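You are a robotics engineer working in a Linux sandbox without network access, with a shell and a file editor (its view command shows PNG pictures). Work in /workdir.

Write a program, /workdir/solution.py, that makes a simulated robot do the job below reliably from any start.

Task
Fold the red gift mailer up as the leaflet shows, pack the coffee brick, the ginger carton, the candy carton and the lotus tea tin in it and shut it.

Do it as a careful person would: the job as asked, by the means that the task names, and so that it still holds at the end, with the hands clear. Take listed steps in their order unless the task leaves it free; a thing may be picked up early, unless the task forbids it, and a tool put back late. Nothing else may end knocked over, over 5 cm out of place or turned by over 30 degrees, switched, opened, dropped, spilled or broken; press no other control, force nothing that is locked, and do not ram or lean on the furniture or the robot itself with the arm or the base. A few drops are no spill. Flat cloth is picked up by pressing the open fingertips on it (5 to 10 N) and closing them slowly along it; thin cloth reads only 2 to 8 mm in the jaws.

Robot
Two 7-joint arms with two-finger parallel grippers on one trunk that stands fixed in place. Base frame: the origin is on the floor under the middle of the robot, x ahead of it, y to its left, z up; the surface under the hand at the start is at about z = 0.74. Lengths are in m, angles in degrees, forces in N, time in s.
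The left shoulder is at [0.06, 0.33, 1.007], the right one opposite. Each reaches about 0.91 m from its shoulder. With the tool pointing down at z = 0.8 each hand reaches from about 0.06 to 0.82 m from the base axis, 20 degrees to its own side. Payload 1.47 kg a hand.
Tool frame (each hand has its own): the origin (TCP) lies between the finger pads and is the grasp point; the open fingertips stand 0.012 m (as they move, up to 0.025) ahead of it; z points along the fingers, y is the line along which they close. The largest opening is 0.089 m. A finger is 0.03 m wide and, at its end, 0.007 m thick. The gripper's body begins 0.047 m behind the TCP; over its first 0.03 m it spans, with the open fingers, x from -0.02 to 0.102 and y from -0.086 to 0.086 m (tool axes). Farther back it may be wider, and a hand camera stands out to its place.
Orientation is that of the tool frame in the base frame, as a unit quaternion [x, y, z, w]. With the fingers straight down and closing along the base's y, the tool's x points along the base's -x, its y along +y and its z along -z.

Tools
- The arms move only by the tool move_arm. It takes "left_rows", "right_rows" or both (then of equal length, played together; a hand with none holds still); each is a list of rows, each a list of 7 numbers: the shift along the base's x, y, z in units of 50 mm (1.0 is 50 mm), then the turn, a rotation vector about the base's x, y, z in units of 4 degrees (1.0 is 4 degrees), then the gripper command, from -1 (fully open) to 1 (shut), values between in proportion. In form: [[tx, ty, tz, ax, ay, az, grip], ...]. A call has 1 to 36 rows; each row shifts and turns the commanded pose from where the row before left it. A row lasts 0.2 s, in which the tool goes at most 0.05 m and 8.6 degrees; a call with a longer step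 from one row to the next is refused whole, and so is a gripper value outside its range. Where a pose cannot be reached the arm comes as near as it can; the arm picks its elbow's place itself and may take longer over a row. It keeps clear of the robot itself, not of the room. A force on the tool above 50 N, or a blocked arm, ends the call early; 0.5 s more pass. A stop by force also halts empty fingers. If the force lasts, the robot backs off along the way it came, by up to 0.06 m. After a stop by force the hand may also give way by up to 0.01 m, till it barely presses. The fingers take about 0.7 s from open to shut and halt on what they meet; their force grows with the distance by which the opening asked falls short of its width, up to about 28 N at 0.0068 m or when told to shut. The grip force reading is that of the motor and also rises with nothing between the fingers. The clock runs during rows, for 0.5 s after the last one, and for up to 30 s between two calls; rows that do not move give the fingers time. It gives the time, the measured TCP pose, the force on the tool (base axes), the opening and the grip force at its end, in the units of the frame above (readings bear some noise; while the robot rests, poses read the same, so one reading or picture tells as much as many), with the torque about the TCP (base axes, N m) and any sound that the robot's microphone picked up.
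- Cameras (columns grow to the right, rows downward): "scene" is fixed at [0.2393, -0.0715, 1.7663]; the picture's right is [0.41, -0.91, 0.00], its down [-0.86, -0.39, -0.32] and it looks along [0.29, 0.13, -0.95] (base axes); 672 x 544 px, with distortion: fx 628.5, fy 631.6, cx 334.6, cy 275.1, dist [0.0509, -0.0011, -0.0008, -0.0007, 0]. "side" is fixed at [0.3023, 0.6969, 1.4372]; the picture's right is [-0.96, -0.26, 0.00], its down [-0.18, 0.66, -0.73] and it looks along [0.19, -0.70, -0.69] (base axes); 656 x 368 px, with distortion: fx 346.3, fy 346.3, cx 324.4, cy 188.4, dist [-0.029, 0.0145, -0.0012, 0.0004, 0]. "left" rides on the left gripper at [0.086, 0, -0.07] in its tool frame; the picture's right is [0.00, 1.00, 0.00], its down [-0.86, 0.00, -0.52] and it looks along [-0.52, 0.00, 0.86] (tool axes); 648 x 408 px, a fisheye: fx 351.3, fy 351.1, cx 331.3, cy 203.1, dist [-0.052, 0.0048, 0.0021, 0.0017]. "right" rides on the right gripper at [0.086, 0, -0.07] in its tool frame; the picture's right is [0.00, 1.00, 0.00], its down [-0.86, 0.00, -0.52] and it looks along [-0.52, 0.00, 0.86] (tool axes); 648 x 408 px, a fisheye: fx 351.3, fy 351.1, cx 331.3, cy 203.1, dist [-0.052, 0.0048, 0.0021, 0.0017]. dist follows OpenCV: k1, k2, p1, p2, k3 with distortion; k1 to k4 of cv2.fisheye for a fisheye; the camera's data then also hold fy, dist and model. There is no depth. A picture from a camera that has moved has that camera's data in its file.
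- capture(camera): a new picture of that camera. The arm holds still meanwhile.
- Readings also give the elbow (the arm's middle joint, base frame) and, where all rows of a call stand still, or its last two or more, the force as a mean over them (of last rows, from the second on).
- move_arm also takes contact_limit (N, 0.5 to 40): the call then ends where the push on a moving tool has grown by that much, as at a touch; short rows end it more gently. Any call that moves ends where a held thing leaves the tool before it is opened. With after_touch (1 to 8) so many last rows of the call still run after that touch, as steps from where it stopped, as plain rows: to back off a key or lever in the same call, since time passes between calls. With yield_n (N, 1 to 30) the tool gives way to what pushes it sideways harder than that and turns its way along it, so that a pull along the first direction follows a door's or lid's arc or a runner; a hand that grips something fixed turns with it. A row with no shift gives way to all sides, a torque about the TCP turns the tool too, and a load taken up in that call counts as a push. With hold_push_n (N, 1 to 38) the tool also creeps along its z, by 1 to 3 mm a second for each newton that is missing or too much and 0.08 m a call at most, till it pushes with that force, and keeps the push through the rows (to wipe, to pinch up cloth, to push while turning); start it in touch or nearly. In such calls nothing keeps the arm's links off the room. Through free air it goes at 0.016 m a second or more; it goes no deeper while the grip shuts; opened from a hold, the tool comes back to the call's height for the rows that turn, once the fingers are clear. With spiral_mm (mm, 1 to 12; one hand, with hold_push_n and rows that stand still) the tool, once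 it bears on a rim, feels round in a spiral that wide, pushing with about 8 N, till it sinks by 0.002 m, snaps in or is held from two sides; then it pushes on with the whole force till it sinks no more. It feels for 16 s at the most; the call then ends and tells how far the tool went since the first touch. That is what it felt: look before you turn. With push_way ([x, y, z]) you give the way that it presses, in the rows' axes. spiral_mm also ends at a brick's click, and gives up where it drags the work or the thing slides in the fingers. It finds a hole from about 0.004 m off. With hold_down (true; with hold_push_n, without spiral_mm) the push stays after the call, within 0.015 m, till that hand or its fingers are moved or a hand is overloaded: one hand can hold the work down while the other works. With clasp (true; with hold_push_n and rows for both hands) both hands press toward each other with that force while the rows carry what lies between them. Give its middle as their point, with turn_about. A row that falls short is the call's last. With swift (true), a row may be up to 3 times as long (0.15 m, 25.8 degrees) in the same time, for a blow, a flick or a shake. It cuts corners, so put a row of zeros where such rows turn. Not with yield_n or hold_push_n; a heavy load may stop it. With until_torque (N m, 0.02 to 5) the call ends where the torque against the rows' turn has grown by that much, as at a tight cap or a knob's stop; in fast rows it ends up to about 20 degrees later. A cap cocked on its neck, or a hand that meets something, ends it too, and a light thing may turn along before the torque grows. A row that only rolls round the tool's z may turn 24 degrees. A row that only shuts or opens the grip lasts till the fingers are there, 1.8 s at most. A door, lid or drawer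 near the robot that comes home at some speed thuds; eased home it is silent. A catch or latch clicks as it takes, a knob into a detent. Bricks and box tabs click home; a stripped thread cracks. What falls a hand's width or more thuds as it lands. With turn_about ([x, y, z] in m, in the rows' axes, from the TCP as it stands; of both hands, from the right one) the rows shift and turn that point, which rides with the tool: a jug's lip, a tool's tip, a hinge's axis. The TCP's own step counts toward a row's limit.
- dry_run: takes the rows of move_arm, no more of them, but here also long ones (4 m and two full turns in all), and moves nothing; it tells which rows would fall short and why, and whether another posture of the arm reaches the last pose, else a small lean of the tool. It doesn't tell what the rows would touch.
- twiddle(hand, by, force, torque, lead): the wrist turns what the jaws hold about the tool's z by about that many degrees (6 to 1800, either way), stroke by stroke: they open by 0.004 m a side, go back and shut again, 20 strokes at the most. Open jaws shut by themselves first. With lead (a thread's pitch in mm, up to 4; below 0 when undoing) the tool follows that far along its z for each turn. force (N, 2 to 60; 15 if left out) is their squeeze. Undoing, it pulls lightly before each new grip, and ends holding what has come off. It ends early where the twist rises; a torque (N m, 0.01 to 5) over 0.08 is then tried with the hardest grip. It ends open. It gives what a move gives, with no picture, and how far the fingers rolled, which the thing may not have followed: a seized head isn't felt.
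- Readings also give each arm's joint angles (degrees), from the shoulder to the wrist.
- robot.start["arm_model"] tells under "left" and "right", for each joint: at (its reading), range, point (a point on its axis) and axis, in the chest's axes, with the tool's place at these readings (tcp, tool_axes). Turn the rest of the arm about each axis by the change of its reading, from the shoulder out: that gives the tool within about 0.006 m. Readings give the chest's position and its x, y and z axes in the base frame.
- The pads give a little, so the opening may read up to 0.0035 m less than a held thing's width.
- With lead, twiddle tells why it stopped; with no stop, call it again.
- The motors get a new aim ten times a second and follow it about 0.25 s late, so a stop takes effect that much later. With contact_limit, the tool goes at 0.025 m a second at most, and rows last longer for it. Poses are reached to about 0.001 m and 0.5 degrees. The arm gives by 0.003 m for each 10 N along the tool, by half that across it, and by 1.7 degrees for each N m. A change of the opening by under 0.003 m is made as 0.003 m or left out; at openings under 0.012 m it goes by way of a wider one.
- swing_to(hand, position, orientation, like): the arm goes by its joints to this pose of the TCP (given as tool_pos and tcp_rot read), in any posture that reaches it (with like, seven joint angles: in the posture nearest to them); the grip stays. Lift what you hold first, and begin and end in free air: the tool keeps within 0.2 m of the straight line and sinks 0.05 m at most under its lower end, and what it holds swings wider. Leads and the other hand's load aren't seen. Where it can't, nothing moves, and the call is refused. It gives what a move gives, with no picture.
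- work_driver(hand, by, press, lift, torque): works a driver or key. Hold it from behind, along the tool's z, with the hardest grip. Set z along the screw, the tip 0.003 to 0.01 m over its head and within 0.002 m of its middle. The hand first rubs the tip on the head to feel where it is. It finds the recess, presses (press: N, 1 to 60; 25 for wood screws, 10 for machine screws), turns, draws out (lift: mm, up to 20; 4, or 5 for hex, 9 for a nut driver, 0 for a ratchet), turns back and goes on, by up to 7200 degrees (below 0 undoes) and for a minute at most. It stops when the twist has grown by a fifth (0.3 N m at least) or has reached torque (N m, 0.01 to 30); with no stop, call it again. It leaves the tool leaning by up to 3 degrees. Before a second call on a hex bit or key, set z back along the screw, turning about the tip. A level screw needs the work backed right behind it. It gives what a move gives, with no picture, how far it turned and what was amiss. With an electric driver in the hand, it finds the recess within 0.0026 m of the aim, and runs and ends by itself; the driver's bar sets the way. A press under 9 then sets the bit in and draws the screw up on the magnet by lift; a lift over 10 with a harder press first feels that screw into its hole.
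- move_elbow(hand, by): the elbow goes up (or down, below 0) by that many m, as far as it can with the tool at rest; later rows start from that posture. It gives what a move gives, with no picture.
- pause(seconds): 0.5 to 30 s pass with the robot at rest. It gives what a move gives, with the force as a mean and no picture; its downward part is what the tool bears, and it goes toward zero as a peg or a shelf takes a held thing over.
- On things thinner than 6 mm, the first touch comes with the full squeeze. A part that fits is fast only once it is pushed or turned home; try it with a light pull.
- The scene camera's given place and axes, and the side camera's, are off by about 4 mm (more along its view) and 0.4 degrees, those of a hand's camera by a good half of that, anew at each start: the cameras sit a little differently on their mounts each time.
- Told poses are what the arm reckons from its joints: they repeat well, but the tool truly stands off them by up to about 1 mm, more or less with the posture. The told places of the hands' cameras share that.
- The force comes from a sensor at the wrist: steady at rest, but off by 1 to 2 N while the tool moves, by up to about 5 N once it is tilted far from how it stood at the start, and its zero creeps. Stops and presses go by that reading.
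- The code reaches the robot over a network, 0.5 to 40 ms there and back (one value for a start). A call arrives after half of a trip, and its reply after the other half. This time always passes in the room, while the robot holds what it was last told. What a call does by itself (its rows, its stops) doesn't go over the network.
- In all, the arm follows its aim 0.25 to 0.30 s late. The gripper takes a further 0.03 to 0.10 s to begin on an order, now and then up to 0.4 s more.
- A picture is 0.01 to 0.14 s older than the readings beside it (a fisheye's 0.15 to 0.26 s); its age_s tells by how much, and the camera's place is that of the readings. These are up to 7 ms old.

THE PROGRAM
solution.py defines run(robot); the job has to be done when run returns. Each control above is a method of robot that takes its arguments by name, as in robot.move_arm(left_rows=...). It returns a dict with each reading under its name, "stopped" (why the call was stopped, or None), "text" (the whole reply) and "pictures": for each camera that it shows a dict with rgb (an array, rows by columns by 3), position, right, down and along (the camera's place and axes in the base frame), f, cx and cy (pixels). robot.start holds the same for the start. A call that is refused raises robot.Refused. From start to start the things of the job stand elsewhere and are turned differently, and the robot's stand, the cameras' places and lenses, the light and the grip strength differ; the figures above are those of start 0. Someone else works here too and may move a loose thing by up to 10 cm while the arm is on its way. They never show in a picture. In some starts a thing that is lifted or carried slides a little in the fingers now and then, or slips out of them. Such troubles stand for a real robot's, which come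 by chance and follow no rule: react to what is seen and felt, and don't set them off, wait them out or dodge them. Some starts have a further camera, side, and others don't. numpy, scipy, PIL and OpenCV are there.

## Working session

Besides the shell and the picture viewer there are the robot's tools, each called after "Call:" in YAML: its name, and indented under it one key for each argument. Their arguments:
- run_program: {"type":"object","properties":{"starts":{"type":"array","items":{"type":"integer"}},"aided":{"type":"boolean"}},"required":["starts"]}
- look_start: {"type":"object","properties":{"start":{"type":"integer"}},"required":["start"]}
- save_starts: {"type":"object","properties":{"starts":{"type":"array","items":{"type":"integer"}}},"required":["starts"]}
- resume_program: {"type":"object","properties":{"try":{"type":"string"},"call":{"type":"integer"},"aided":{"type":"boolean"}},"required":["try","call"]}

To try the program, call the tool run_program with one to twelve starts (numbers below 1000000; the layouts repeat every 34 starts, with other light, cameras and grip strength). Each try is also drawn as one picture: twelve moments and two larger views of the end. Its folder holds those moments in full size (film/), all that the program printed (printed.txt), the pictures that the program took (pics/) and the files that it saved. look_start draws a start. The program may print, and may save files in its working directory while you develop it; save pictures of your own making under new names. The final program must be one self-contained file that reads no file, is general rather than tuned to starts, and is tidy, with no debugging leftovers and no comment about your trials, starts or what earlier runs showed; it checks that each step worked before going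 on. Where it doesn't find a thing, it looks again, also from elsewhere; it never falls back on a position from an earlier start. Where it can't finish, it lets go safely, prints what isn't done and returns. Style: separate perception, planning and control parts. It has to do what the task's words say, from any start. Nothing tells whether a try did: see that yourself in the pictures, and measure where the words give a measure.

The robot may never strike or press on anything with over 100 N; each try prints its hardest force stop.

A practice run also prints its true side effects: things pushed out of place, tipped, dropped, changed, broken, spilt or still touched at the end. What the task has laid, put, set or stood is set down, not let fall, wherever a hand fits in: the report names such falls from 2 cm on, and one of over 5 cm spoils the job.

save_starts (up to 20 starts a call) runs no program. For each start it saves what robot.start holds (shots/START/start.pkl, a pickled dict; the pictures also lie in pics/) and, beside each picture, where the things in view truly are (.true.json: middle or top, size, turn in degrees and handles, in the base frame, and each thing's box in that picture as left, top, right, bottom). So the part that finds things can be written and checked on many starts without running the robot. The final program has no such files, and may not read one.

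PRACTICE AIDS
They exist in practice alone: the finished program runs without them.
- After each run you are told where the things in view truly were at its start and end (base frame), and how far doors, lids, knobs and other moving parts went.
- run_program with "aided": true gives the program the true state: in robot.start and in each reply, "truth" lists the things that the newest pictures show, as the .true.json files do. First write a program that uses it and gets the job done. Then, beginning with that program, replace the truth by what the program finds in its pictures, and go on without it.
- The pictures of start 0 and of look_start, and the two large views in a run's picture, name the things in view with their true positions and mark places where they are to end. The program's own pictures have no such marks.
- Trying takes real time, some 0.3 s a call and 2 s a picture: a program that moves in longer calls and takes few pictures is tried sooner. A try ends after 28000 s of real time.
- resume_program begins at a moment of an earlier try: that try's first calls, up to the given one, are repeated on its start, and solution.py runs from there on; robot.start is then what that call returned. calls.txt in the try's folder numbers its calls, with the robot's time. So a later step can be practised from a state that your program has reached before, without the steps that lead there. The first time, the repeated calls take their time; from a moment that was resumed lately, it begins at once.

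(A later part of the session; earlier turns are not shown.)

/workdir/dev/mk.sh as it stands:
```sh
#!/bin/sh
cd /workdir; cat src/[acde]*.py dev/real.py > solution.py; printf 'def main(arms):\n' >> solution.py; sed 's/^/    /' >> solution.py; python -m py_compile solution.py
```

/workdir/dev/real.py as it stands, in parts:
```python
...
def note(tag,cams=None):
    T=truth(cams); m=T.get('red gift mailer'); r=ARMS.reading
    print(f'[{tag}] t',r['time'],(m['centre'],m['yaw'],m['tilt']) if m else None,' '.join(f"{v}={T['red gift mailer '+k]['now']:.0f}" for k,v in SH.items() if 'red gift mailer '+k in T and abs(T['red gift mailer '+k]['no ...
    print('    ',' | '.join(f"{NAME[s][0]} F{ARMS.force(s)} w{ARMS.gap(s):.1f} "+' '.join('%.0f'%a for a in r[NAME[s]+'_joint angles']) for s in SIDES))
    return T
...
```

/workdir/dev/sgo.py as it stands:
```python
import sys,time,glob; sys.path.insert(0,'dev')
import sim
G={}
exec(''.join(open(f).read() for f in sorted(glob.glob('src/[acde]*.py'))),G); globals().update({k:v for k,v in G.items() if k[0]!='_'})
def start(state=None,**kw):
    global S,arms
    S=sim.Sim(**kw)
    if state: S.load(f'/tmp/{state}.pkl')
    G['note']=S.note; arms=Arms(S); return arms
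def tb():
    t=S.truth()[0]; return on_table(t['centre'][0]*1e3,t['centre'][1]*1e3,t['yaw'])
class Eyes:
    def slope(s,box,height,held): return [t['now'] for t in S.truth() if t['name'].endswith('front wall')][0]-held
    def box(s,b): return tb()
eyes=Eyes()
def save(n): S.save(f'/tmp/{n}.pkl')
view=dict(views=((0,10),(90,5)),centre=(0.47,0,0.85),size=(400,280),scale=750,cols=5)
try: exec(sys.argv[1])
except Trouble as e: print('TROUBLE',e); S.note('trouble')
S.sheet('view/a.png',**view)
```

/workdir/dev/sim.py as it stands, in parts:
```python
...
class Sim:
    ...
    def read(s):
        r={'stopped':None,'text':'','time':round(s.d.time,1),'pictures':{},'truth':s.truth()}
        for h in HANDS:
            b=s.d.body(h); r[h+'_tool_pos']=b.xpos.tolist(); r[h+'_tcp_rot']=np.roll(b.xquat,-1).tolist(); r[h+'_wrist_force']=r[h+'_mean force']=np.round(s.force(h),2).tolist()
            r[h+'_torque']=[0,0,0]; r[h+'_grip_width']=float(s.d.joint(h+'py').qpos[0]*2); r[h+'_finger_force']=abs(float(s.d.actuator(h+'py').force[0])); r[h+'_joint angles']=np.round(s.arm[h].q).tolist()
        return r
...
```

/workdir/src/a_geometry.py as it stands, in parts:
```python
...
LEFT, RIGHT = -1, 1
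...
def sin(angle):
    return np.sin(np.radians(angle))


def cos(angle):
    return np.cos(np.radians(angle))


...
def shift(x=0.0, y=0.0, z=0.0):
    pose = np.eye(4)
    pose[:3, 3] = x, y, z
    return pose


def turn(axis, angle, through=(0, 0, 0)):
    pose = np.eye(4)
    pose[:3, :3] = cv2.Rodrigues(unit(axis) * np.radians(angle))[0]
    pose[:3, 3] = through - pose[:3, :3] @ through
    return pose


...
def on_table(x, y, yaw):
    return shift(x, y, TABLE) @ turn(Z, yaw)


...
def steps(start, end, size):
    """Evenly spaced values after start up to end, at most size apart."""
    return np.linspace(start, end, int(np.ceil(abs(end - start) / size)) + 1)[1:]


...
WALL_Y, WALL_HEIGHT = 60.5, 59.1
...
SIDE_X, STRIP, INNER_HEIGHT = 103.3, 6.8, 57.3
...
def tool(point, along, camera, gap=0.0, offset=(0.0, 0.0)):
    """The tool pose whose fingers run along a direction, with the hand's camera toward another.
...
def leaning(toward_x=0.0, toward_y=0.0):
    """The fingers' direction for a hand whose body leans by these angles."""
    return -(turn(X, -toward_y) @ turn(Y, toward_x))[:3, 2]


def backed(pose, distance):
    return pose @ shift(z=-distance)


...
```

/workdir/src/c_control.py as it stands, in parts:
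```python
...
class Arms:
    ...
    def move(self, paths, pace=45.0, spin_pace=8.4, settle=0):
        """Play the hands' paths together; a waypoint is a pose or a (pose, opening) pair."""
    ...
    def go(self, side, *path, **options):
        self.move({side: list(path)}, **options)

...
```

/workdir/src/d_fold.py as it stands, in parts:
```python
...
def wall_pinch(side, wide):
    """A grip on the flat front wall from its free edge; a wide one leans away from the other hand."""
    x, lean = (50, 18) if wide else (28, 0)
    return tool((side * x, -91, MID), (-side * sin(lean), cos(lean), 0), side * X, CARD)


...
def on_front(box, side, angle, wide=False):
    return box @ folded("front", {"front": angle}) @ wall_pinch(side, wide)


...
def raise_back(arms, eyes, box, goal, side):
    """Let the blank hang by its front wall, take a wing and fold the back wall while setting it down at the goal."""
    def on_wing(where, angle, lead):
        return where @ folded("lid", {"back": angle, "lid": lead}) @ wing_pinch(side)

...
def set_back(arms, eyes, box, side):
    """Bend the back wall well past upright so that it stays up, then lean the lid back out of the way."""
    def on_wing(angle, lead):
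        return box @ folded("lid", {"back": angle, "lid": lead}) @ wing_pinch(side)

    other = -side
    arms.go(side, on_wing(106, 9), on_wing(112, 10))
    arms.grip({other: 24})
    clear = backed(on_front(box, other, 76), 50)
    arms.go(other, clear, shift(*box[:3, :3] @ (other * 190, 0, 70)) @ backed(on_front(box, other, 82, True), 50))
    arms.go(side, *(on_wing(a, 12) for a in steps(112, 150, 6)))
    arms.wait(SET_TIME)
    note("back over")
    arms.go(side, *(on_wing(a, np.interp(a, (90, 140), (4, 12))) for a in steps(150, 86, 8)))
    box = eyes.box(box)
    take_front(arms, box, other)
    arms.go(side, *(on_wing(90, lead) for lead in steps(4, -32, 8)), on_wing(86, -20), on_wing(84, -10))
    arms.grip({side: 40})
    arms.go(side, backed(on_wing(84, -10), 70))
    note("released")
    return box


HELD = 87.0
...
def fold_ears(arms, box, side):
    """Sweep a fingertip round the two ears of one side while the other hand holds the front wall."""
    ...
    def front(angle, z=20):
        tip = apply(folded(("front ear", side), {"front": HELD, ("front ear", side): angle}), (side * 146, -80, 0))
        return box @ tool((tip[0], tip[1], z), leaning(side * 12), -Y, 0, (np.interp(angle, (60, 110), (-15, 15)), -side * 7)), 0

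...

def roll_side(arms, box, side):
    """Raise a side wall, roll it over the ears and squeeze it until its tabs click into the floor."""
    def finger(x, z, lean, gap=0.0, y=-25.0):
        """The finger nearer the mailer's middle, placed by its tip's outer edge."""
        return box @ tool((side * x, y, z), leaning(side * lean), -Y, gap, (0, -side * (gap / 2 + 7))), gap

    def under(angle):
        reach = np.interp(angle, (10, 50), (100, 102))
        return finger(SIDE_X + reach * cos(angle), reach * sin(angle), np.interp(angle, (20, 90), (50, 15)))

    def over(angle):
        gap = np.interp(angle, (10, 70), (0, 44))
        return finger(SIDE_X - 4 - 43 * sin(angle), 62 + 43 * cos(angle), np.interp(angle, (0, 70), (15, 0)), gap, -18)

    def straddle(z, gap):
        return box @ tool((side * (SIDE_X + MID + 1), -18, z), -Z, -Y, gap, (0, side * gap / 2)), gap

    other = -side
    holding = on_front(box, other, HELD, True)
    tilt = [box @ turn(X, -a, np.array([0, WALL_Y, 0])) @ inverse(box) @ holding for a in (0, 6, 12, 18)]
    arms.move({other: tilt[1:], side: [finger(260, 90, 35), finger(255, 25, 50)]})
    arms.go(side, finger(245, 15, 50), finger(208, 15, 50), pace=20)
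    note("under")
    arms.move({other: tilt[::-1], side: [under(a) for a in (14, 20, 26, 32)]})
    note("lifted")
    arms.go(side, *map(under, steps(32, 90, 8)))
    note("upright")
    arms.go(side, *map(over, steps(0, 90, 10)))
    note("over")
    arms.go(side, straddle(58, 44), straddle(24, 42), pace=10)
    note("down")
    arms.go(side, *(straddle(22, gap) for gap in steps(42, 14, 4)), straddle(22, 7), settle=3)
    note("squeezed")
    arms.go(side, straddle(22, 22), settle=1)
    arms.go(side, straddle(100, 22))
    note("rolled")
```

View /workdir/view/a.png

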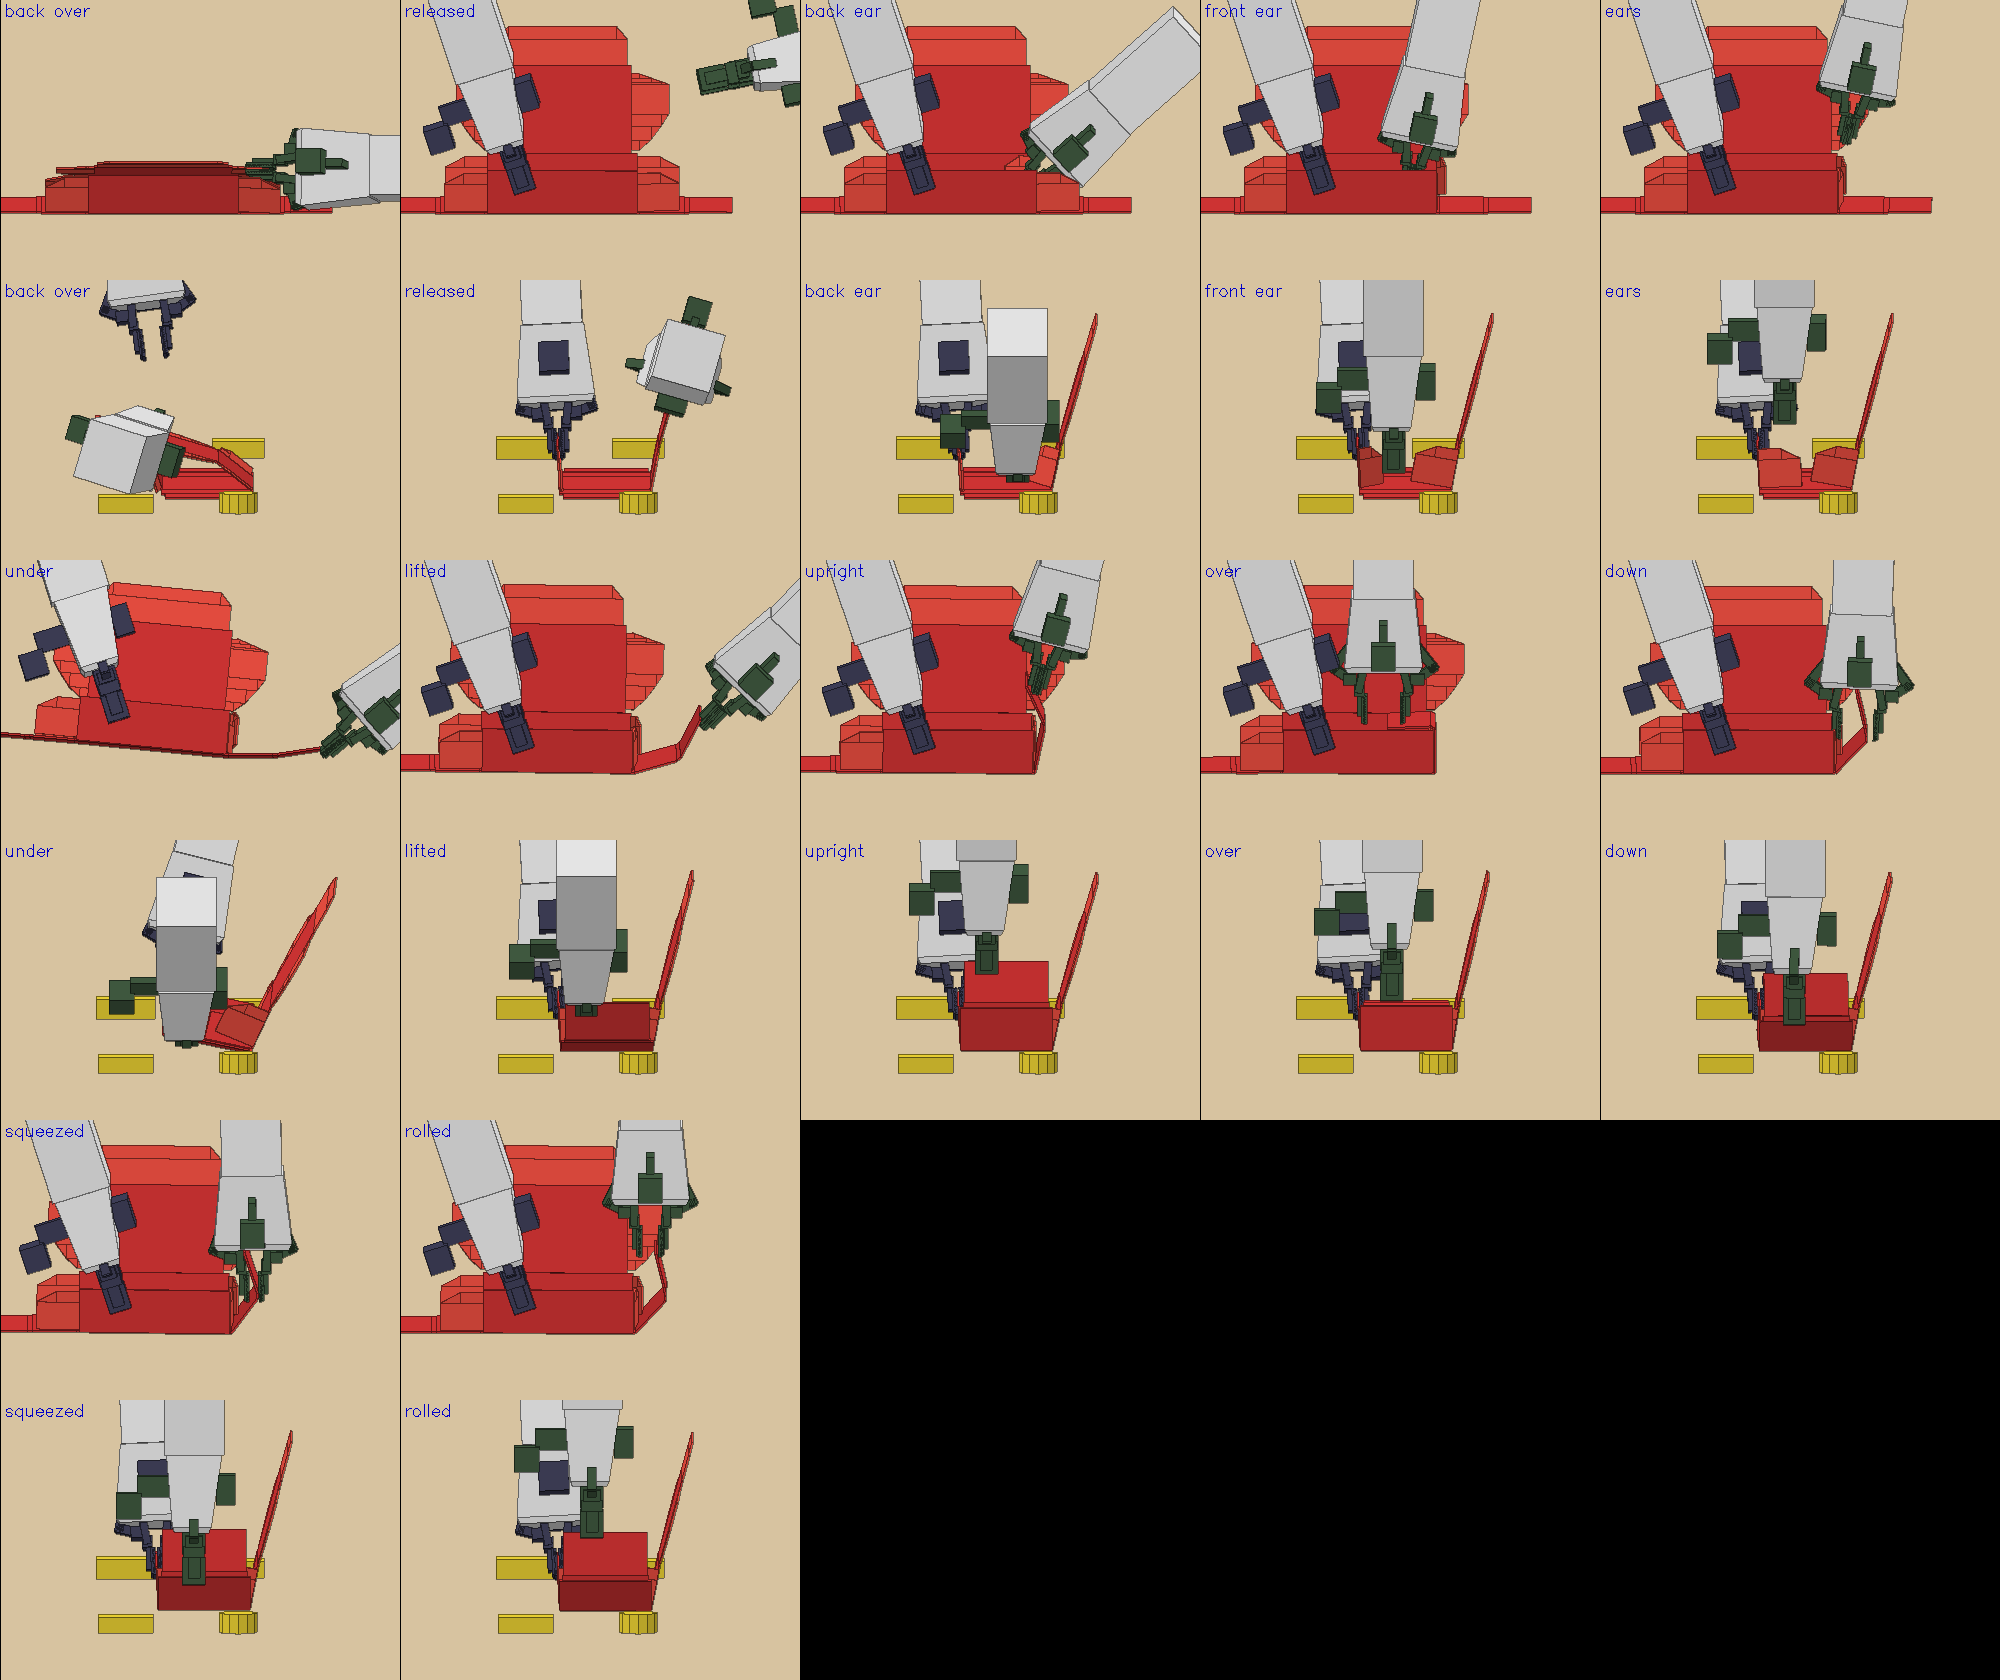

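```bash
cd /workdir; python - <<'EOF'
s=open('src/d_fold.py').read()
s=s.replace('''arms.go(side, *(on_wing(a, 12) for a in steps(112, 150, 6)))''','''arms.go(side, *(on_wing(a, np.interp(a, (112, 152), (12, 3))) for a in steps(112, 152, 6)))''')
s=s.replace('''arms.go(side, *(on_wing(a, np.interp(a, (90, 140), (4, 12))) for a in steps(150, 86, 8)))''','''arms.go(side, *(on_wing(a, 5) for a in steps(152, 84, 8)))''')
i=s.index('def roll_side')
s=s[:i]+'''def roll_side(arms, box, side):
    """Raise a side wall, roll it over the ears and squeeze it until its tabs click into the floor."""
    def finger(x, z, lean, gap=0.0, y=-25.0):
        """The finger nearer the mailer's middle, placed by the back of its tip."""
        return box @ tool((side * x, y, z), leaning(side * lean), -Y, gap, (0, -side * (gap / 2 + 7))), gap

    def under(angle):
        return finger(SIDE_X + 102 * cos(angle), 102 * sin(angle), np.interp(angle, (20, 90), (50, 15)))

    def over(angle):
        lean, gap = np.interp(angle, (0, 70), (15, 0)), np.interp(angle, (10, 70), (0, 56))
        return finger(SIDE_X - 4 - 43 * sin(angle), 62 + 43 * cos(angle), lean, gap, -15)

    def straddle(inner, outer, z):
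        return box @ tool((side * (inner + outer) / 2, -15, z), -Z, -Y, outer - inner), outer - inner

    def tilted(share):
        corner = np.array([-side * SIDE_X, WALL_Y, 0])
        return on_front(box @ turn((-17, -side * 6, 0), 18 * share, corner), -side, HELD, True)

    other = -side
    arms.move({other: [tilted(0.3), tilted(1)], side: [finger(260, 90, 35), finger(255, 25, 50)]})
    arms.go(side, finger(245, 15, 50), finger(208, 15, 50), pace=20)
    note("under")
    arms.move({other: [tilted(s) for s in (0.7, 0.4, 0.1, 0)], side: [under(a) for a in (16, 24, 30, 36)]})
    note("lifted")
    arms.go(side, *map(under, steps(36, 90, 8)))
    note("upright")
    arms.go(side, *map(over, steps(0, 90, 10)))
    note("over")
    arms.go(side, straddle(63, 119, 52), straddle(65, 109, 48), straddle(68, 108, 36), straddle(74, 108, 27), pace=6)
    note("down")
    arms.go(side, *(straddle(x, 107, z) for x, z in ((79, 23), (84, 20), (89, 18), (93, 17))), settle=1)
    arms.go(side, straddle(96.5, 103.5, 17), settle=3)
    note("squeezed")
    arms.go(side, straddle(88, 112, 17), settle=1)
    arms.go(side, straddle(88, 112, 100))
    note("rolled")
'''
open('src/d_fold.py','w').write(s)
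EOF
time python dev/sgo.py "
start('ears'); box=tb(); roll_side(arms,box,RIGHT)
view.update(centre=(0.5,-0.05,0.83),views=((0,10),),cols=4)"
```

```text
[under] [0.5114, 0.0051, 0.7706] -89.3 16 F=89 B=76 L=-5 Lo=2 rf=83 rb=78 lock [] gap 133
       l.padm-F:28.2, l.padp-F:28.1, r.pivp-Ri:0.6
       L -92..-76 -53..-41 99..105 117..132 77..81 53..89 66..69 | R 87..124 -95..-68 -105..-87 126..133 -65..-55 50..68 -158..-113
[lifted] [0.5068, 0.0032, 0.7417] -89.9 0 F=87 B=79 L=-4 Ro=42 Rt=6 Ri=5 rf=83 rb=78 lock [] gap 100
       l.padm-F:28.3, l.padp-F:28.3, r.pivp-Ri:3.2, r.ribp-Ri:1.4
       L -92..-72 -61..-53 95..99 117..132 77..89 71..89 64..69 | R 93..98 -93..-84 -105..-97 132..134 -58..-57 50 -154..-142
[upright] [0.5065, 0.0033, 0.7415] -90.1 0 F=87 B=78 L=-4 Ro=91 Rt=8 Ri=7 rf=90 rb=90 lock [] gap 100
       l.padm-F:27.9, l.padp-F:28.3, r.ribp-Ri:1.4
       L -72 -61 95 132 89 71 64 | R 98..124 -84..-63 -97..-88 125..134 -60..-58 50..63 -142..-115
[over] [0.5067, 0.0037, 0.7413] -90.0 0 F=87 B=83 L=-4 Ro=91 Rt=77 Ri=12 rf=90 rb=93 lock [] gap 1
       l.padm-F:27.9, l.padp-F:28.3, r.backp-Ri:2.9, r.padm-Ri:2.7, r.padp-Ri:2.0, r.ribp-Ri:2.1
       L -72 -61 95 132 89 71 64 | R 124..152 -71..-63 -93..-88 107..125 -73..-60 63..82 -115..-102
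[down] [0.5058, 0.0038, 0.7413] -89.5 0 F=89 B=91 L=-4 Ro=38 Rt=117 Ri=3 rf=90 rb=87 lock [] gap 3
       l.padm-F:28.2, l.padp-F:29.1, r.padm-Ri:63.6
       L -72 -61 95 132 89 71 64 | R 140..152 -72..-71 -95..-92 107..117 -76..-73 78..82 -106..-102
[squeezed] [0.5048, 0.0084, 0.7418] -89.0 0 F=90 B=88 L=-4 Ro=22 Rt=127 Ri=-3 rf=82 rb=84 lock [] gap 76
       l.padm-F:28.6, l.padp-F:28.7, r.padm-Ri:72.5, r.padp-Ri:11.0, r.padp-rf:34.4
       L -72 -61 95 132 89 71 64 | R 139..140 -73 -96 117..118 -77..-76 77 -106
[rolled] [0.5066, 0.0038, 0.7414] -90.0 0 F=87 B=79 L=-4 Ro=29 Rt=72 Ri=17 rf=83 rb=78 lock [] gap 72
       l.padm-F:29.0, l.padp-F:28.1, r.padm-Ri:55.5, r.padp-rf:34.8
       L -72 -61 95 132 89 71 64 | R 137..139 -73..-67 -96..-87 115..118 -77..-68 77..83 -108..-106
real	0m2.929s
user	0m3.063s
sys	0m0.055s
```

```bash
cd /workdir; sed -i 's/x, lean = (50, 18) if wide/x, lean = (58, 24) if wide/' src/d_fold.py; python - <<'EOF'
s=open('src/d_fold.py').read()
s=s.replace('''    arms.go(side, straddle(63, 119, 52), straddle(65, 109, 48), straddle(68, 108, 36), straddle(74, 108, 27), pace=6)
''','''    for w in straddle(63, 119, 59),straddle(63, 119, 56),straddle(63, 119, 52), straddle(65, 109, 48), straddle(68, 108, 36), straddle(74, 108, 27):
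        arms.go(side, w, pace=6); note('d')
''')
open('src/d_fold.py','w').write(s)
EOF
time python dev/sgo.py "
start('front'); box=on_table(430,0,-90); goal=on_table(510,0,-90); raise_back(arms,eyes,box,goal,RIGHT); S.frames=[]; box=set_back(arms,eyes,goal,RIGHT); save('back'); fold_ears(arms,box,RIGHT); save('ears'); S.frames=[]; roll_side(arms,box,RIGHT)
view.update(centre=(0.5,-0.09,0.81),views=((0,0),),cols=5,scale=1500)" | grep -v '^       L'
```

```text
[at wing] [0.4246, 0.0001, 0.9275] -89.9 23 F=37 B=-2 rf=3 lock [] gap 151
       l.padm-F:28.2, l.padp-F:28.1
[back up] [0.5086, 0.0003, 0.7418] -90.2 0 F=77 B=97 L=11 rf=3 lock [] gap 100
       l.padm-F:30.7, l.padp-F:27.9, r.padm-rw:28.1, r.padp-rw:29.4
[back over] [0.508, 0.0004, 0.7413] -89.9 0 F=77 B=142 L=16 rf=3 rb=-5 lb=-5 lock [] gap 100
       l.ok1p-T:3.4, l.padm-F:29.1, l.padp-F:27.0, r.padm-rw:26.9, r.padp-rw:34.1
[released] [0.5079, 0.0018, 0.7414] -89.9 0 F=87 B=79 L=-5 rf=3 lock [] gap 100
       l.padm-F:29.4, l.padp-F:28.0, r.padm-rw:28.1, r.padp-rw:33.8
[back ear] [0.5084, 0.0026, 0.7414] -89.6 0 F=87 B=78 L=-5 rf=3 rb=138 lock [] gap 100
       l.padm-F:28.5, l.padp-F:28.2, r.backp-rb:2.1, r.padp-rb:1.2
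[front ear] [0.5079, 0.0025, 0.7414] -89.8 0 F=87 B=79 L=-5 rf=147 rb=78 lock [] gap 85
       l.padm-F:28.2, l.padp-F:28.9, r.backp-rb:1.0, r.backp-rf:1.7, r.padp-rb:1.1, r.ribp-rf:2.6
[ears] [0.5079, 0.0021, 0.7414] -89.8 0 F=87 B=79 L=-5 rf=83 rb=78 lock [] gap 91
       l.padm-F:28.4, l.padp-F:27.9, r.backp-rf:1.0, r.ribp-rf:0.9
[under] [0.5131, 0.0042, 0.7707] -89.0 16 F=89 B=76 L=-6 Lo=2 rf=83 rb=78 lock [] gap 100
       l.padm-F:28.2, l.padp-F:28.1
[lifted] [0.5085, 0.0023, 0.7418] -89.6 0 F=87 B=79 L=-5 Ro=41 Rt=6 Ri=5 rf=83 rb=78 lock [] gap 100
       l.padm-F:28.4, l.padp-F:28.3, r.pivp-Ri:2.9, r.ribp-Ri:1.5
[upright] [0.5082, 0.0025, 0.7416] -89.8 0 F=87 B=78 L=-5 Ro=91 Rt=8 Ri=7 rf=90 rb=90 lock [] gap 100
       l.padm-F:27.9, l.padp-F:28.3, r.ribp-Ri:1.5
[over] [0.5083, 0.0029, 0.7413] -89.7 0 F=87 B=83 L=-5 Ro=91 Rt=77 Ri=12 rf=90 rb=93 lock [] gap 18
       l.padm-F:28.0, l.padp-F:28.3, r.backp-Ri:3.2, r.padm-Ri:3.0, r.padp-Ri:2.0, r.ribp-Ri:1.9
[d] [0.5083, 0.0024, 0.7413] -89.7 0 F=87 B=79 L=-5 Ro=40 Rt=87 Ri=21 rf=83 rb=78 lock [] gap 20
       l.padm-F:28.1, l.padp-F:28.1, r.padm-Ri:9.8
[d] [0.5083, 0.0024, 0.7413] -89.7 0 F=87 B=79 L=-5 Ro=39 Rt=91 Ri=22 rf=83 rb=78 lock [] gap 72
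       l.padm-F:27.9, l.padp-F:28.1, r.padm-Ri:3.7
[d] [0.5083, 0.0024, 0.7413] -89.7 0 F=87 B=82 L=-5 Ro=36 Rt=96 Ri=21 rf=83 rb=84 lock [] gap 73
       l.padm-F:27.9, l.padp-F:28.1, r.padm-Ri:7.0
[d] [0.5083, 0.0024, 0.7413] -89.7 0 F=87 B=85 L=-5 Ro=44 Rt=102 Ri=17 rf=97 rb=104 lock [] gap 76
       l.padm-F:27.9, l.padp-F:28.4, r.padm-Ri:18.4
[d] [0.508, 0.0027, 0.7413] -89.5 0 F=88 B=86 L=-5 Ro=40 Rt=111 Ri=8 rf=92 rb=98 lock [] gap 77
       l.padm-F:27.7, l.padp-F:28.7, r.padm-Ri:43.2
[d] [0.5079, 0.0048, 0.7414] -89.5 0 F=87 B=91 L=-5 Ro=29 Rt=122 Ri=2 rf=96 rb=89 lock [] gap 85
       l.padm-F:28.5, l.padp-F:28.6, r.padm-Ri:57.5
[down] [0.5079, 0.0048, 0.7414] -89.5 0 F=87 B=91 L=-5 Ro=29 Rt=122 Ri=2 rf=96 rb=89 lock [] gap 100
[squeezed] [0.5063, 0.008, 0.7418] -88.6 0 F=90 B=78 L=-5 Ro=20 Rt=126 rf=82 rb=85 lock [] gap 99
       l.padm-F:28.7, l.padp-F:27.9, r.padm-Ri:56.6, r.padp-rf:40.3
[rolled] [0.5082, 0.0031, 0.7414] -89.7 0 F=87 B=79 L=-5 Ro=29 Rt=74 Ri=14 rf=83 rb=77 lock [] gap 91
       l.padm-F:28.6, l.padp-F:28.3, r.padm-Ri:52.3, r.padp-rf:39.3
real	0m10.317s
user	0m10.470s
sys	0m0.045s
```

View /workdir/view/a.png

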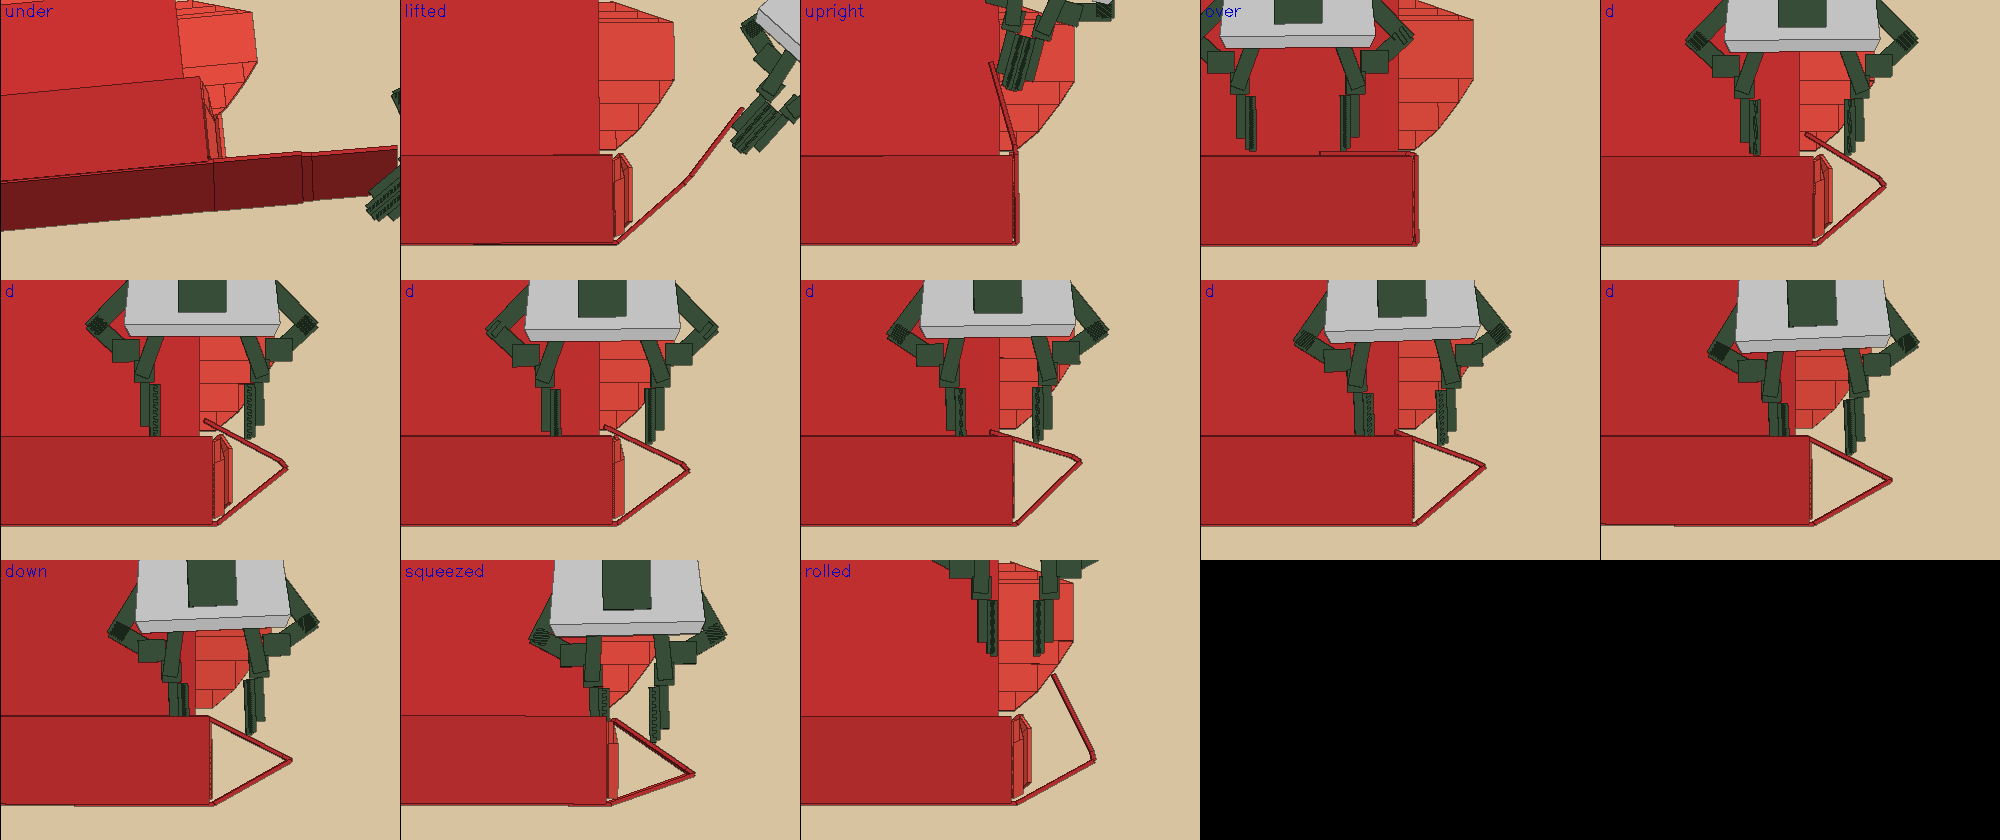

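```bash
cd /workdir; sed -i 's/(0, -side \* (gap \/ 2 + 7))/(0, side * (gap \/ 2 + 7))/; s/(-15, 15)), -side \* 7))/(-15, 15)), side * 7))/' src/d_fold.py; time python dev/sgo.py "
start('back'); box=tb(); fold_ears(arms,box,RIGHT); save('ears'); S.frames=[]; roll_side(arms,box,RIGHT)
view.update(centre=(0.5,-0.09,0.81),views=((0,0),),cols=5,scale=1500)" | grep -v '^       L'
```

```text
[back ear] [0.5084, 0.0026, 0.7414] -89.6 0 F=87 B=78 L=-5 rf=3 rb=139 lock [] gap 122
       l.padm-F:28.6, l.padp-F:28.1, r.backp-rb:2.0, r.padp-rb:1.2
[front ear] [0.5079, 0.0026, 0.7414] -89.8 0 F=87 B=79 L=-5 rf=139 rb=78 lock [] gap 98
       l.padm-F:28.3, l.padp-F:28.6, r.backp-rb:1.0, r.backp-rf:1.3, r.padp-rb:1.2, r.ribp-rf:2.0
[ears] [0.508, 0.0021, 0.7414] -89.8 0 F=87 B=79 L=-5 rf=78 rb=78 lock [] gap 100
       l.padm-F:28.3, l.padp-F:27.9, r.backp-rf:1.2, r.ribp-rf:0.6
[under] [0.5131, 0.0056, 0.7707] -89.0 16 F=89 B=76 L=-6 Lo=2 rf=78 rb=78 lock [] gap 100
       l.padm-F:28.2, l.padp-F:28.1
[lifted] [0.5085, 0.0038, 0.7418] -89.7 0 F=87 B=79 L=-5 Ro=33 Rt=7 Ri=6 rf=80 rb=78 lock [] gap 100
       l.padm-F:28.0, l.padp-F:28.4, r.ribp-Ri:1.4
[upright] [0.5084, 0.004, 0.7415] -89.7 0 F=87 B=78 L=-5 Ro=86 Rt=6 Ri=5 rf=89 rb=88 lock [] gap 100
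       l.padm-F:27.8, l.padp-F:28.3, r.ribp-Ri:1.3
[over] [0.5082, 0.0043, 0.7413] -89.7 0 F=87 B=82 L=-5 Ro=87 Rt=78 Ri=15 rf=89 rb=89 lock [] gap 72
       l.padm-F:28.1, l.padp-F:28.3, r.backp-Ri:2.9, r.padp-Ri:3.4, r.ribp-Ri:2.2
[d] [0.5082, 0.0043, 0.7413] -89.7 0 F=87 B=82 L=-5 Ro=87 Rt=79 Ri=18 rf=89 rb=90 lock [] gap 72
       l.padm-F:28.0, l.padp-F:28.0, r.padp-Ri:3.6
[d] [0.5082, 0.0043, 0.7413] -89.7 0 F=87 B=82 L=-5 Ro=87 Rt=80 Ri=22 rf=89 rb=90 lock [] gap 73
       l.padm-F:28.0, l.padp-F:28.0, r.padp-Ri:3.6
[d] [0.5082, 0.0043, 0.7413] -89.7 0 F=87 B=82 L=-5 Ro=88 Rt=81 Ri=27 rf=89 rb=92 lock [] gap 74
       l.padm-F:28.0, l.padp-F:28.0, r.padp-Ri:3.6
[d] [0.5082, 0.0036, 0.7413] -89.8 0 F=87 B=83 L=-5 Ro=87 Rt=83 Ri=32 rf=89 rb=89 lock [] gap 76
       l.padm-F:28.0, l.padp-F:28.2, r.padp-Ri:4.3
[d] [0.5082, 0.0035, 0.7413] -89.8 0 F=87 B=83 L=-5 Ro=87 Rt=86 Ri=47 rf=89 rb=89 lock [] gap 78
       l.padm-F:28.1, l.padp-F:28.1, r.padp-Ri:4.4
[d] [0.5082, 0.0033, 0.7413] -89.8 0 F=87 B=84 L=-5 Ro=88 Rt=88 Ri=60 rf=89 rb=89 lock [] gap 82
       l.padm-F:27.9, l.padp-F:28.2, r.padm-Ro:3.4, r.padp-Ri:4.2
[down] [0.5082, 0.0033, 0.7413] -89.8 0 F=87 B=84 L=-5 Ro=88 Rt=88 Ri=60 rf=89 rb=89 lock [] gap 100
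[squeezed] [0.508, 0.003, 0.7413] -89.9 0 F=87 B=84 L=-5 Ro=89 Rt=90 Ri=90 rf=89 rb=89 lock ['right'] gap 89
       l.padm-F:28.0, l.padp-F:28.2, r.padm-Ro:8.9, r.padp-Ri:9.9
[rolled] [0.508, 0.0034, 0.7413] -89.9 0 F=87 B=84 L=-5 Ro=90 Rt=90 Ri=90 rf=89 rb=89 lock ['right'] gap 91
       l.padm-F:28.0, l.padp-F:28.0, r.padm-Ro:3.5, r.padp-Ri:4.7
real	0m5.335s
user	0m5.462s
sys	0m0.058s
```

```bash
cd /workdir; python - <<'EOF'
s=open('src/d_fold.py').read()
s=s.replace('''    for w in straddle(63, 119, 59),straddle(63, 119, 56),straddle(63, 119, 52), straddle(65, 109, 48), straddle(68, 108, 36), straddle(74, 108, 27):
        arms.go(side, w, pace=6); note('d')
''','''    arms.go(side, straddle(63, 119, 52), straddle(65, 109, 48), straddle(68, 108, 36), straddle(74, 108, 27), pace=6)
''')
s=s.replace('''arms.go(other, clear, shift(*box[:3, :3] @ (other * 190, 0, 70)) @ backed(on_front(box, other, 82, True), 50))''','''arms.go(other, clear, *(shift(*box[:3, :3] @ (other * x, -30, z)) @ clear for x, z in ((30, 0), (220, 30))))''')
open('src/d_fold.py','w').write(s)
EOF
dev/mk.sh <<'EOF'
global CAMS
CAMS=['side']
box=on_table(429.5,37,-93); goal=on_table(510,0,-90)
arms.asked[LEFT]=0
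raise_back(arms,eyes,box,goal,RIGHT)
box=set_back(arms,eyes,goal,RIGHT)
fold_ears(arms,box,RIGHT)
roll_side(arms,box,RIGHT)
note('end',['side','scene','right'])
EOF
```

```text
(no output)
```

Call:
resume_program:
  try: "028_start0"
  call: 37
  aided: true

```text
start 0: the program ran to its end; ended at 143 s after 56 calls; force stops 0; side effects: tet box front is still touched; picture: runs/032_start0/film.png
truly, at the start (base frame, m): red gift mailer middle [0.429, 0.037, 0.741], turned -93.0 degrees; coffee brick middle [0.416, 0.361, 0.753], turned -22.0 degrees; red gift mailer inside top [0.433, 0.037, 0.743], turned -93.0 degrees; ginger carton middle [0.571, 0.282, 0.752], turned -132.0 degrees; candy carton middle [0.409, -0.353, 0.751], turned 60.0 degrees; lotus tea tin middle [0.6, -0.232, 0.753], turned 126.0 degrees; red gift mailer right inner wall middle [0.419, -0.161, 0.741], turned to 0.0 degrees (shut 90.0, open 0.0); red gift mailer right wall top middle [0.421, -0.129, 0.741], turned to 0.0 degrees (shut 90.0, open 0.0); red gift mailer right outer wall middle [0.422, -0.096, 0.741], turned to -0.0 degrees (shut 90.0, open 0.0); red gift mailer right front ear middle [0.334, -0.086, 0.741], turned to -0.0 degrees (shut 90.0, open 0.0); red gift mailer right back ear middle [0.511, -0.094, 0.741], turned to 0.0 degrees (shut 90.0, open 0.0); red gift mailer left wall top middle [0.437, 0.202, 0.741], turned to 0.0 degrees (shut 90.0, open 0.0); red gift mailer left inner wall middle [0.438, 0.235, 0.741], turned to 0.0 degrees (shut 90.0, open 0.0); red gift mailer left outer wall middle [0.435, 0.17, 0.741], turned to -0.0 degrees (shut 90.0, open 0.0); red gift mailer left front ear middle [0.346, 0.168, 0.741], turned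 to -0.0 degrees (shut 90.0, open 0.0); red gift mailer left back ear middle [0.524, 0.159, 0.741], turned to 0.0 degrees (shut 90.0, open 0.0)
truly, at the end (base frame, m): red gift mailer middle [0.503, 0.004, 0.742], turned -88.0 degrees; coffee brick middle [0.416, 0.361, 0.753], turned -22.0 degrees; red gift mailer inside top [0.507, 0.004, 0.744], turned -88.0 degrees; ginger carton middle [0.571, 0.282, 0.752], turned -132.0 degrees; candy carton middle [0.409, -0.353, 0.751], turned 60.0 degrees; lotus tea tin middle [0.605, -0.19, 0.753], turned -98.0 degrees; red gift mailer right inner wall middle [0.507, -0.116, 0.813], turned to 62.4 degrees (shut 90.0, open 0.0); red gift mailer left front ear middle [0.436, 0.129, 0.77], turned to -0.9 degrees (shut 90.0, open 0.0); red gift mailer front wall middle [0.441, 0.003, 0.772], turned to 86.9 degrees (shut 90.0, open 0.0); red gift mailer right wall top middle [0.507, -0.138, 0.791], turned to 28.0 degrees (shut 90.0, open 0.0); red gift mailer right front ear middle [0.471, -0.099, 0.773], turned to 84.1 degrees (shut 90.0, open 0.0); red gift mailer right outer wall middle [0.507, -0.118, 0.765], turned to 49.2 degrees (shut 90.0, open 0.0); red gift mailer right back ear middle [0.549, -0.1, 0.777], turned to 77.4 degrees (shut 90.0, open 0.0); red gift mailer left outer wall middle [0.498, 0.137, 0.742], turned to 0.6 degrees (shut 90.0, open 0.0); red gift mailer right lid wing middle [0.601, -0.106, 0.857], turned to -0.1 degrees (shut 90.0, open 0.0); red gift mailer left wall top middle [0.497, 0.17, 0.742], turned to 1.0 degrees (shut 90.0, open 0.0)
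truly, parts that move: red gift mailer right inner wall turns from 90 (shut) to 0 (open) degrees: 0 at the start, 0 to 109.5 on the way, 62.4 at the end; red gift mailer right wall top turns from 90 (shut) to 0 (open) degrees: 0 at the start, 0 to 57 on the way, 28 at the end; red gift mailer right outer wall turns from 90 (shut) to 0 (open) degrees: -0 at the start, -0 to 89.5 on the way, 49.2 at the end; red gift mailer right front ear turns from 90 (shut) to 0 (open) degrees: -0 at the start, -16.3 to 136.7 on the way, 84.1 at the end; red gift mailer right back ear turns from 90 (shut) to 0 (open) degrees: 0 at the start, -12.4 to 137.1 on the way, 77.4 at the end; red gift mailer left wall top turns from 90 (shut) to 0 (open) degrees: 0 at the start, 0 to 1.3 on the way, 1 at the end; red gift mailer left inner wall turns from 90 (shut) to 0 (open) degrees: 0 at the start, 0 to 1 on the way, 1 at the end; red gift mailer left outer wall turns from 90 (shut) to 0 (open) degrees: -0 at the start, -0 to 2.1 on the way, 0.6 at the end
 F=79 L=15 rf=-16 rb=-12 rw=2
     l F[ 0.1  0.  -0.1] w24.0 13 -25 2 162 -6 30 110 | r F[-0.1 -0.2  8. ] w3.2 88 -100 -121 146 -22 20 -169
[released] t 101.4 ([0.503, 0.005, 0.742], -88.0, 0) F=87 B=80
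     l F[ 0.3  0.1 -0.2] w2.9 36 11 -4 139 56 23 72 | r F[ 0.3  0.7 -0.3] w40.0 118 -74 -109 100 12 60 -91
[back ear] t 112.6 ([0.503, 0.005, 0.742], -88.0, 0) F=87 B=78 rf=-16 rb=137
     l F[ 0.5  0.3 -0. ] w2.9 36 11 -4 139 56 23 73 | r F[-0.2  0.1  0.1] w0.0 124 -77 -112 124 -45 28 -150
[front ear] t 123.4 ([0.503, 0.005, 0.742], -88.0, 0) F=87 B=77 rf=136 rb=77
     l F[-0.5  0.3  0. ] w2.9 36 11 -4 139 56 23 73 | r F[ 0.8 -0.3  0.4] w0.0 142 -47 -114 124 -50 41 -122
[ears] t 125.1 ([0.503, 0.005, 0.742], -88.0, 0) F=87 rf=77 rb=77
     l F[ 0.2  0.  -0.2] w2.9 36 11 -4 139 56 23 73 | r F[-0.1 -0.3  0.4] w0.0 122 -41 -96 129 -42 48 -130
[under] t 128.0 ([0.508, 0.008, 0.771], -87.0, 16) F=89 B=75 Lo=2 rf=77
     l F[ 0.  -0.1  0.3] w2.9 29 15 -9 126 47 52 81 | r F[ 0.2  0.3 -0.1] w0.0 95 -88 -107 130 -51 48 -161
[lifted] t 129.4 ([0.504, 0.005, 0.742], -88.0, 1) F=86 Ro=31 Rt=9 Ri=8 rf=78 rb=77
     l F[ 1.1 -0.1  1.7] w2.9 36 11 -4 139 56 23 73 | r F[-0.4 -0.3 -0.9] w0.0 98 -79 -100 133 -52 48 -150
[upright] t 131.3 ([0.503, 0.005, 0.742], -88.0, 0) F=87 Ro=84 Rt=7 Ri=6 rf=89 rb=88
     l F[0.1 0.7 0.4] w2.9 36 11 -4 139 56 23 73 | r F[ 0.5 -0.4 -0.2] w0.0 122 -54 -91 127 -52 56 -124
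[over] t 133.7 ([0.503, 0.005, 0.742], -88.0, 0) F=87 Ro=90 Rt=57 Ri=36 rf=90 rb=97
     l F[ 0.5  0.  -1.3] w2.9 36 11 -4 139 55 23 74 | r F[-0.5  0.9  4.4] w56.8 142 -49 -103 118 -56 62 -116
[down] t 135.6 ([0.503, 0.005, 0.742], -88.0, 0) F=87 B=74 Ro=89 Rt=33 Ri=100 rf=89 rb=89
     l F[ 1.2 -0.9 -2.6] w2.9 36 11 -4 139 56 23 73 | r F[-5.5  3.2 26. ] w38.1 144 -51 -106 118 -58 60 -114
[squeezed] t 138.5 ([0.503, 0.005, 0.742], -88.0, 0) F=87 Ro=89 Rt=32 Ri=110 rf=90 rb=89
     l F[ 2.2 -0.9 -3.7] w2.9 36 11 -4 139 56 23 73 | r F[-10.1   2.8  44.3] w25.9 142 -51 -105 119 -58 60 -115
   >> 141.9 stopped in row 2 (right hand): the held thing left the tool; the commanded pose is now the measured one
[rolled] t 142.7 ([0.503, 0.004, 0.742], -88.0, 0) F=87 Ro=49 Rt=28 Ri=62 rf=84 rb=77
     l F[0.2 0.  0.2] w2.9 36 11 -4 139 55 23 74 | r F[ 0.1 -0.1  0.3] w23.2 137 -47 -97 117 -52 67 -118
[end] t 142.7 ([0.503, 0.004, 0.742], -88.0, 0) F=87 Ro=49 Rt=28 Ri=62 rf=84 rb=77
     l F[0.2 0.  0.2] w2.9 36 11 -4 139 55 23 74 | r F[ 0.1 -0.1  0.3] w23.2 137 -47 -97 117 -52 67 -118
```

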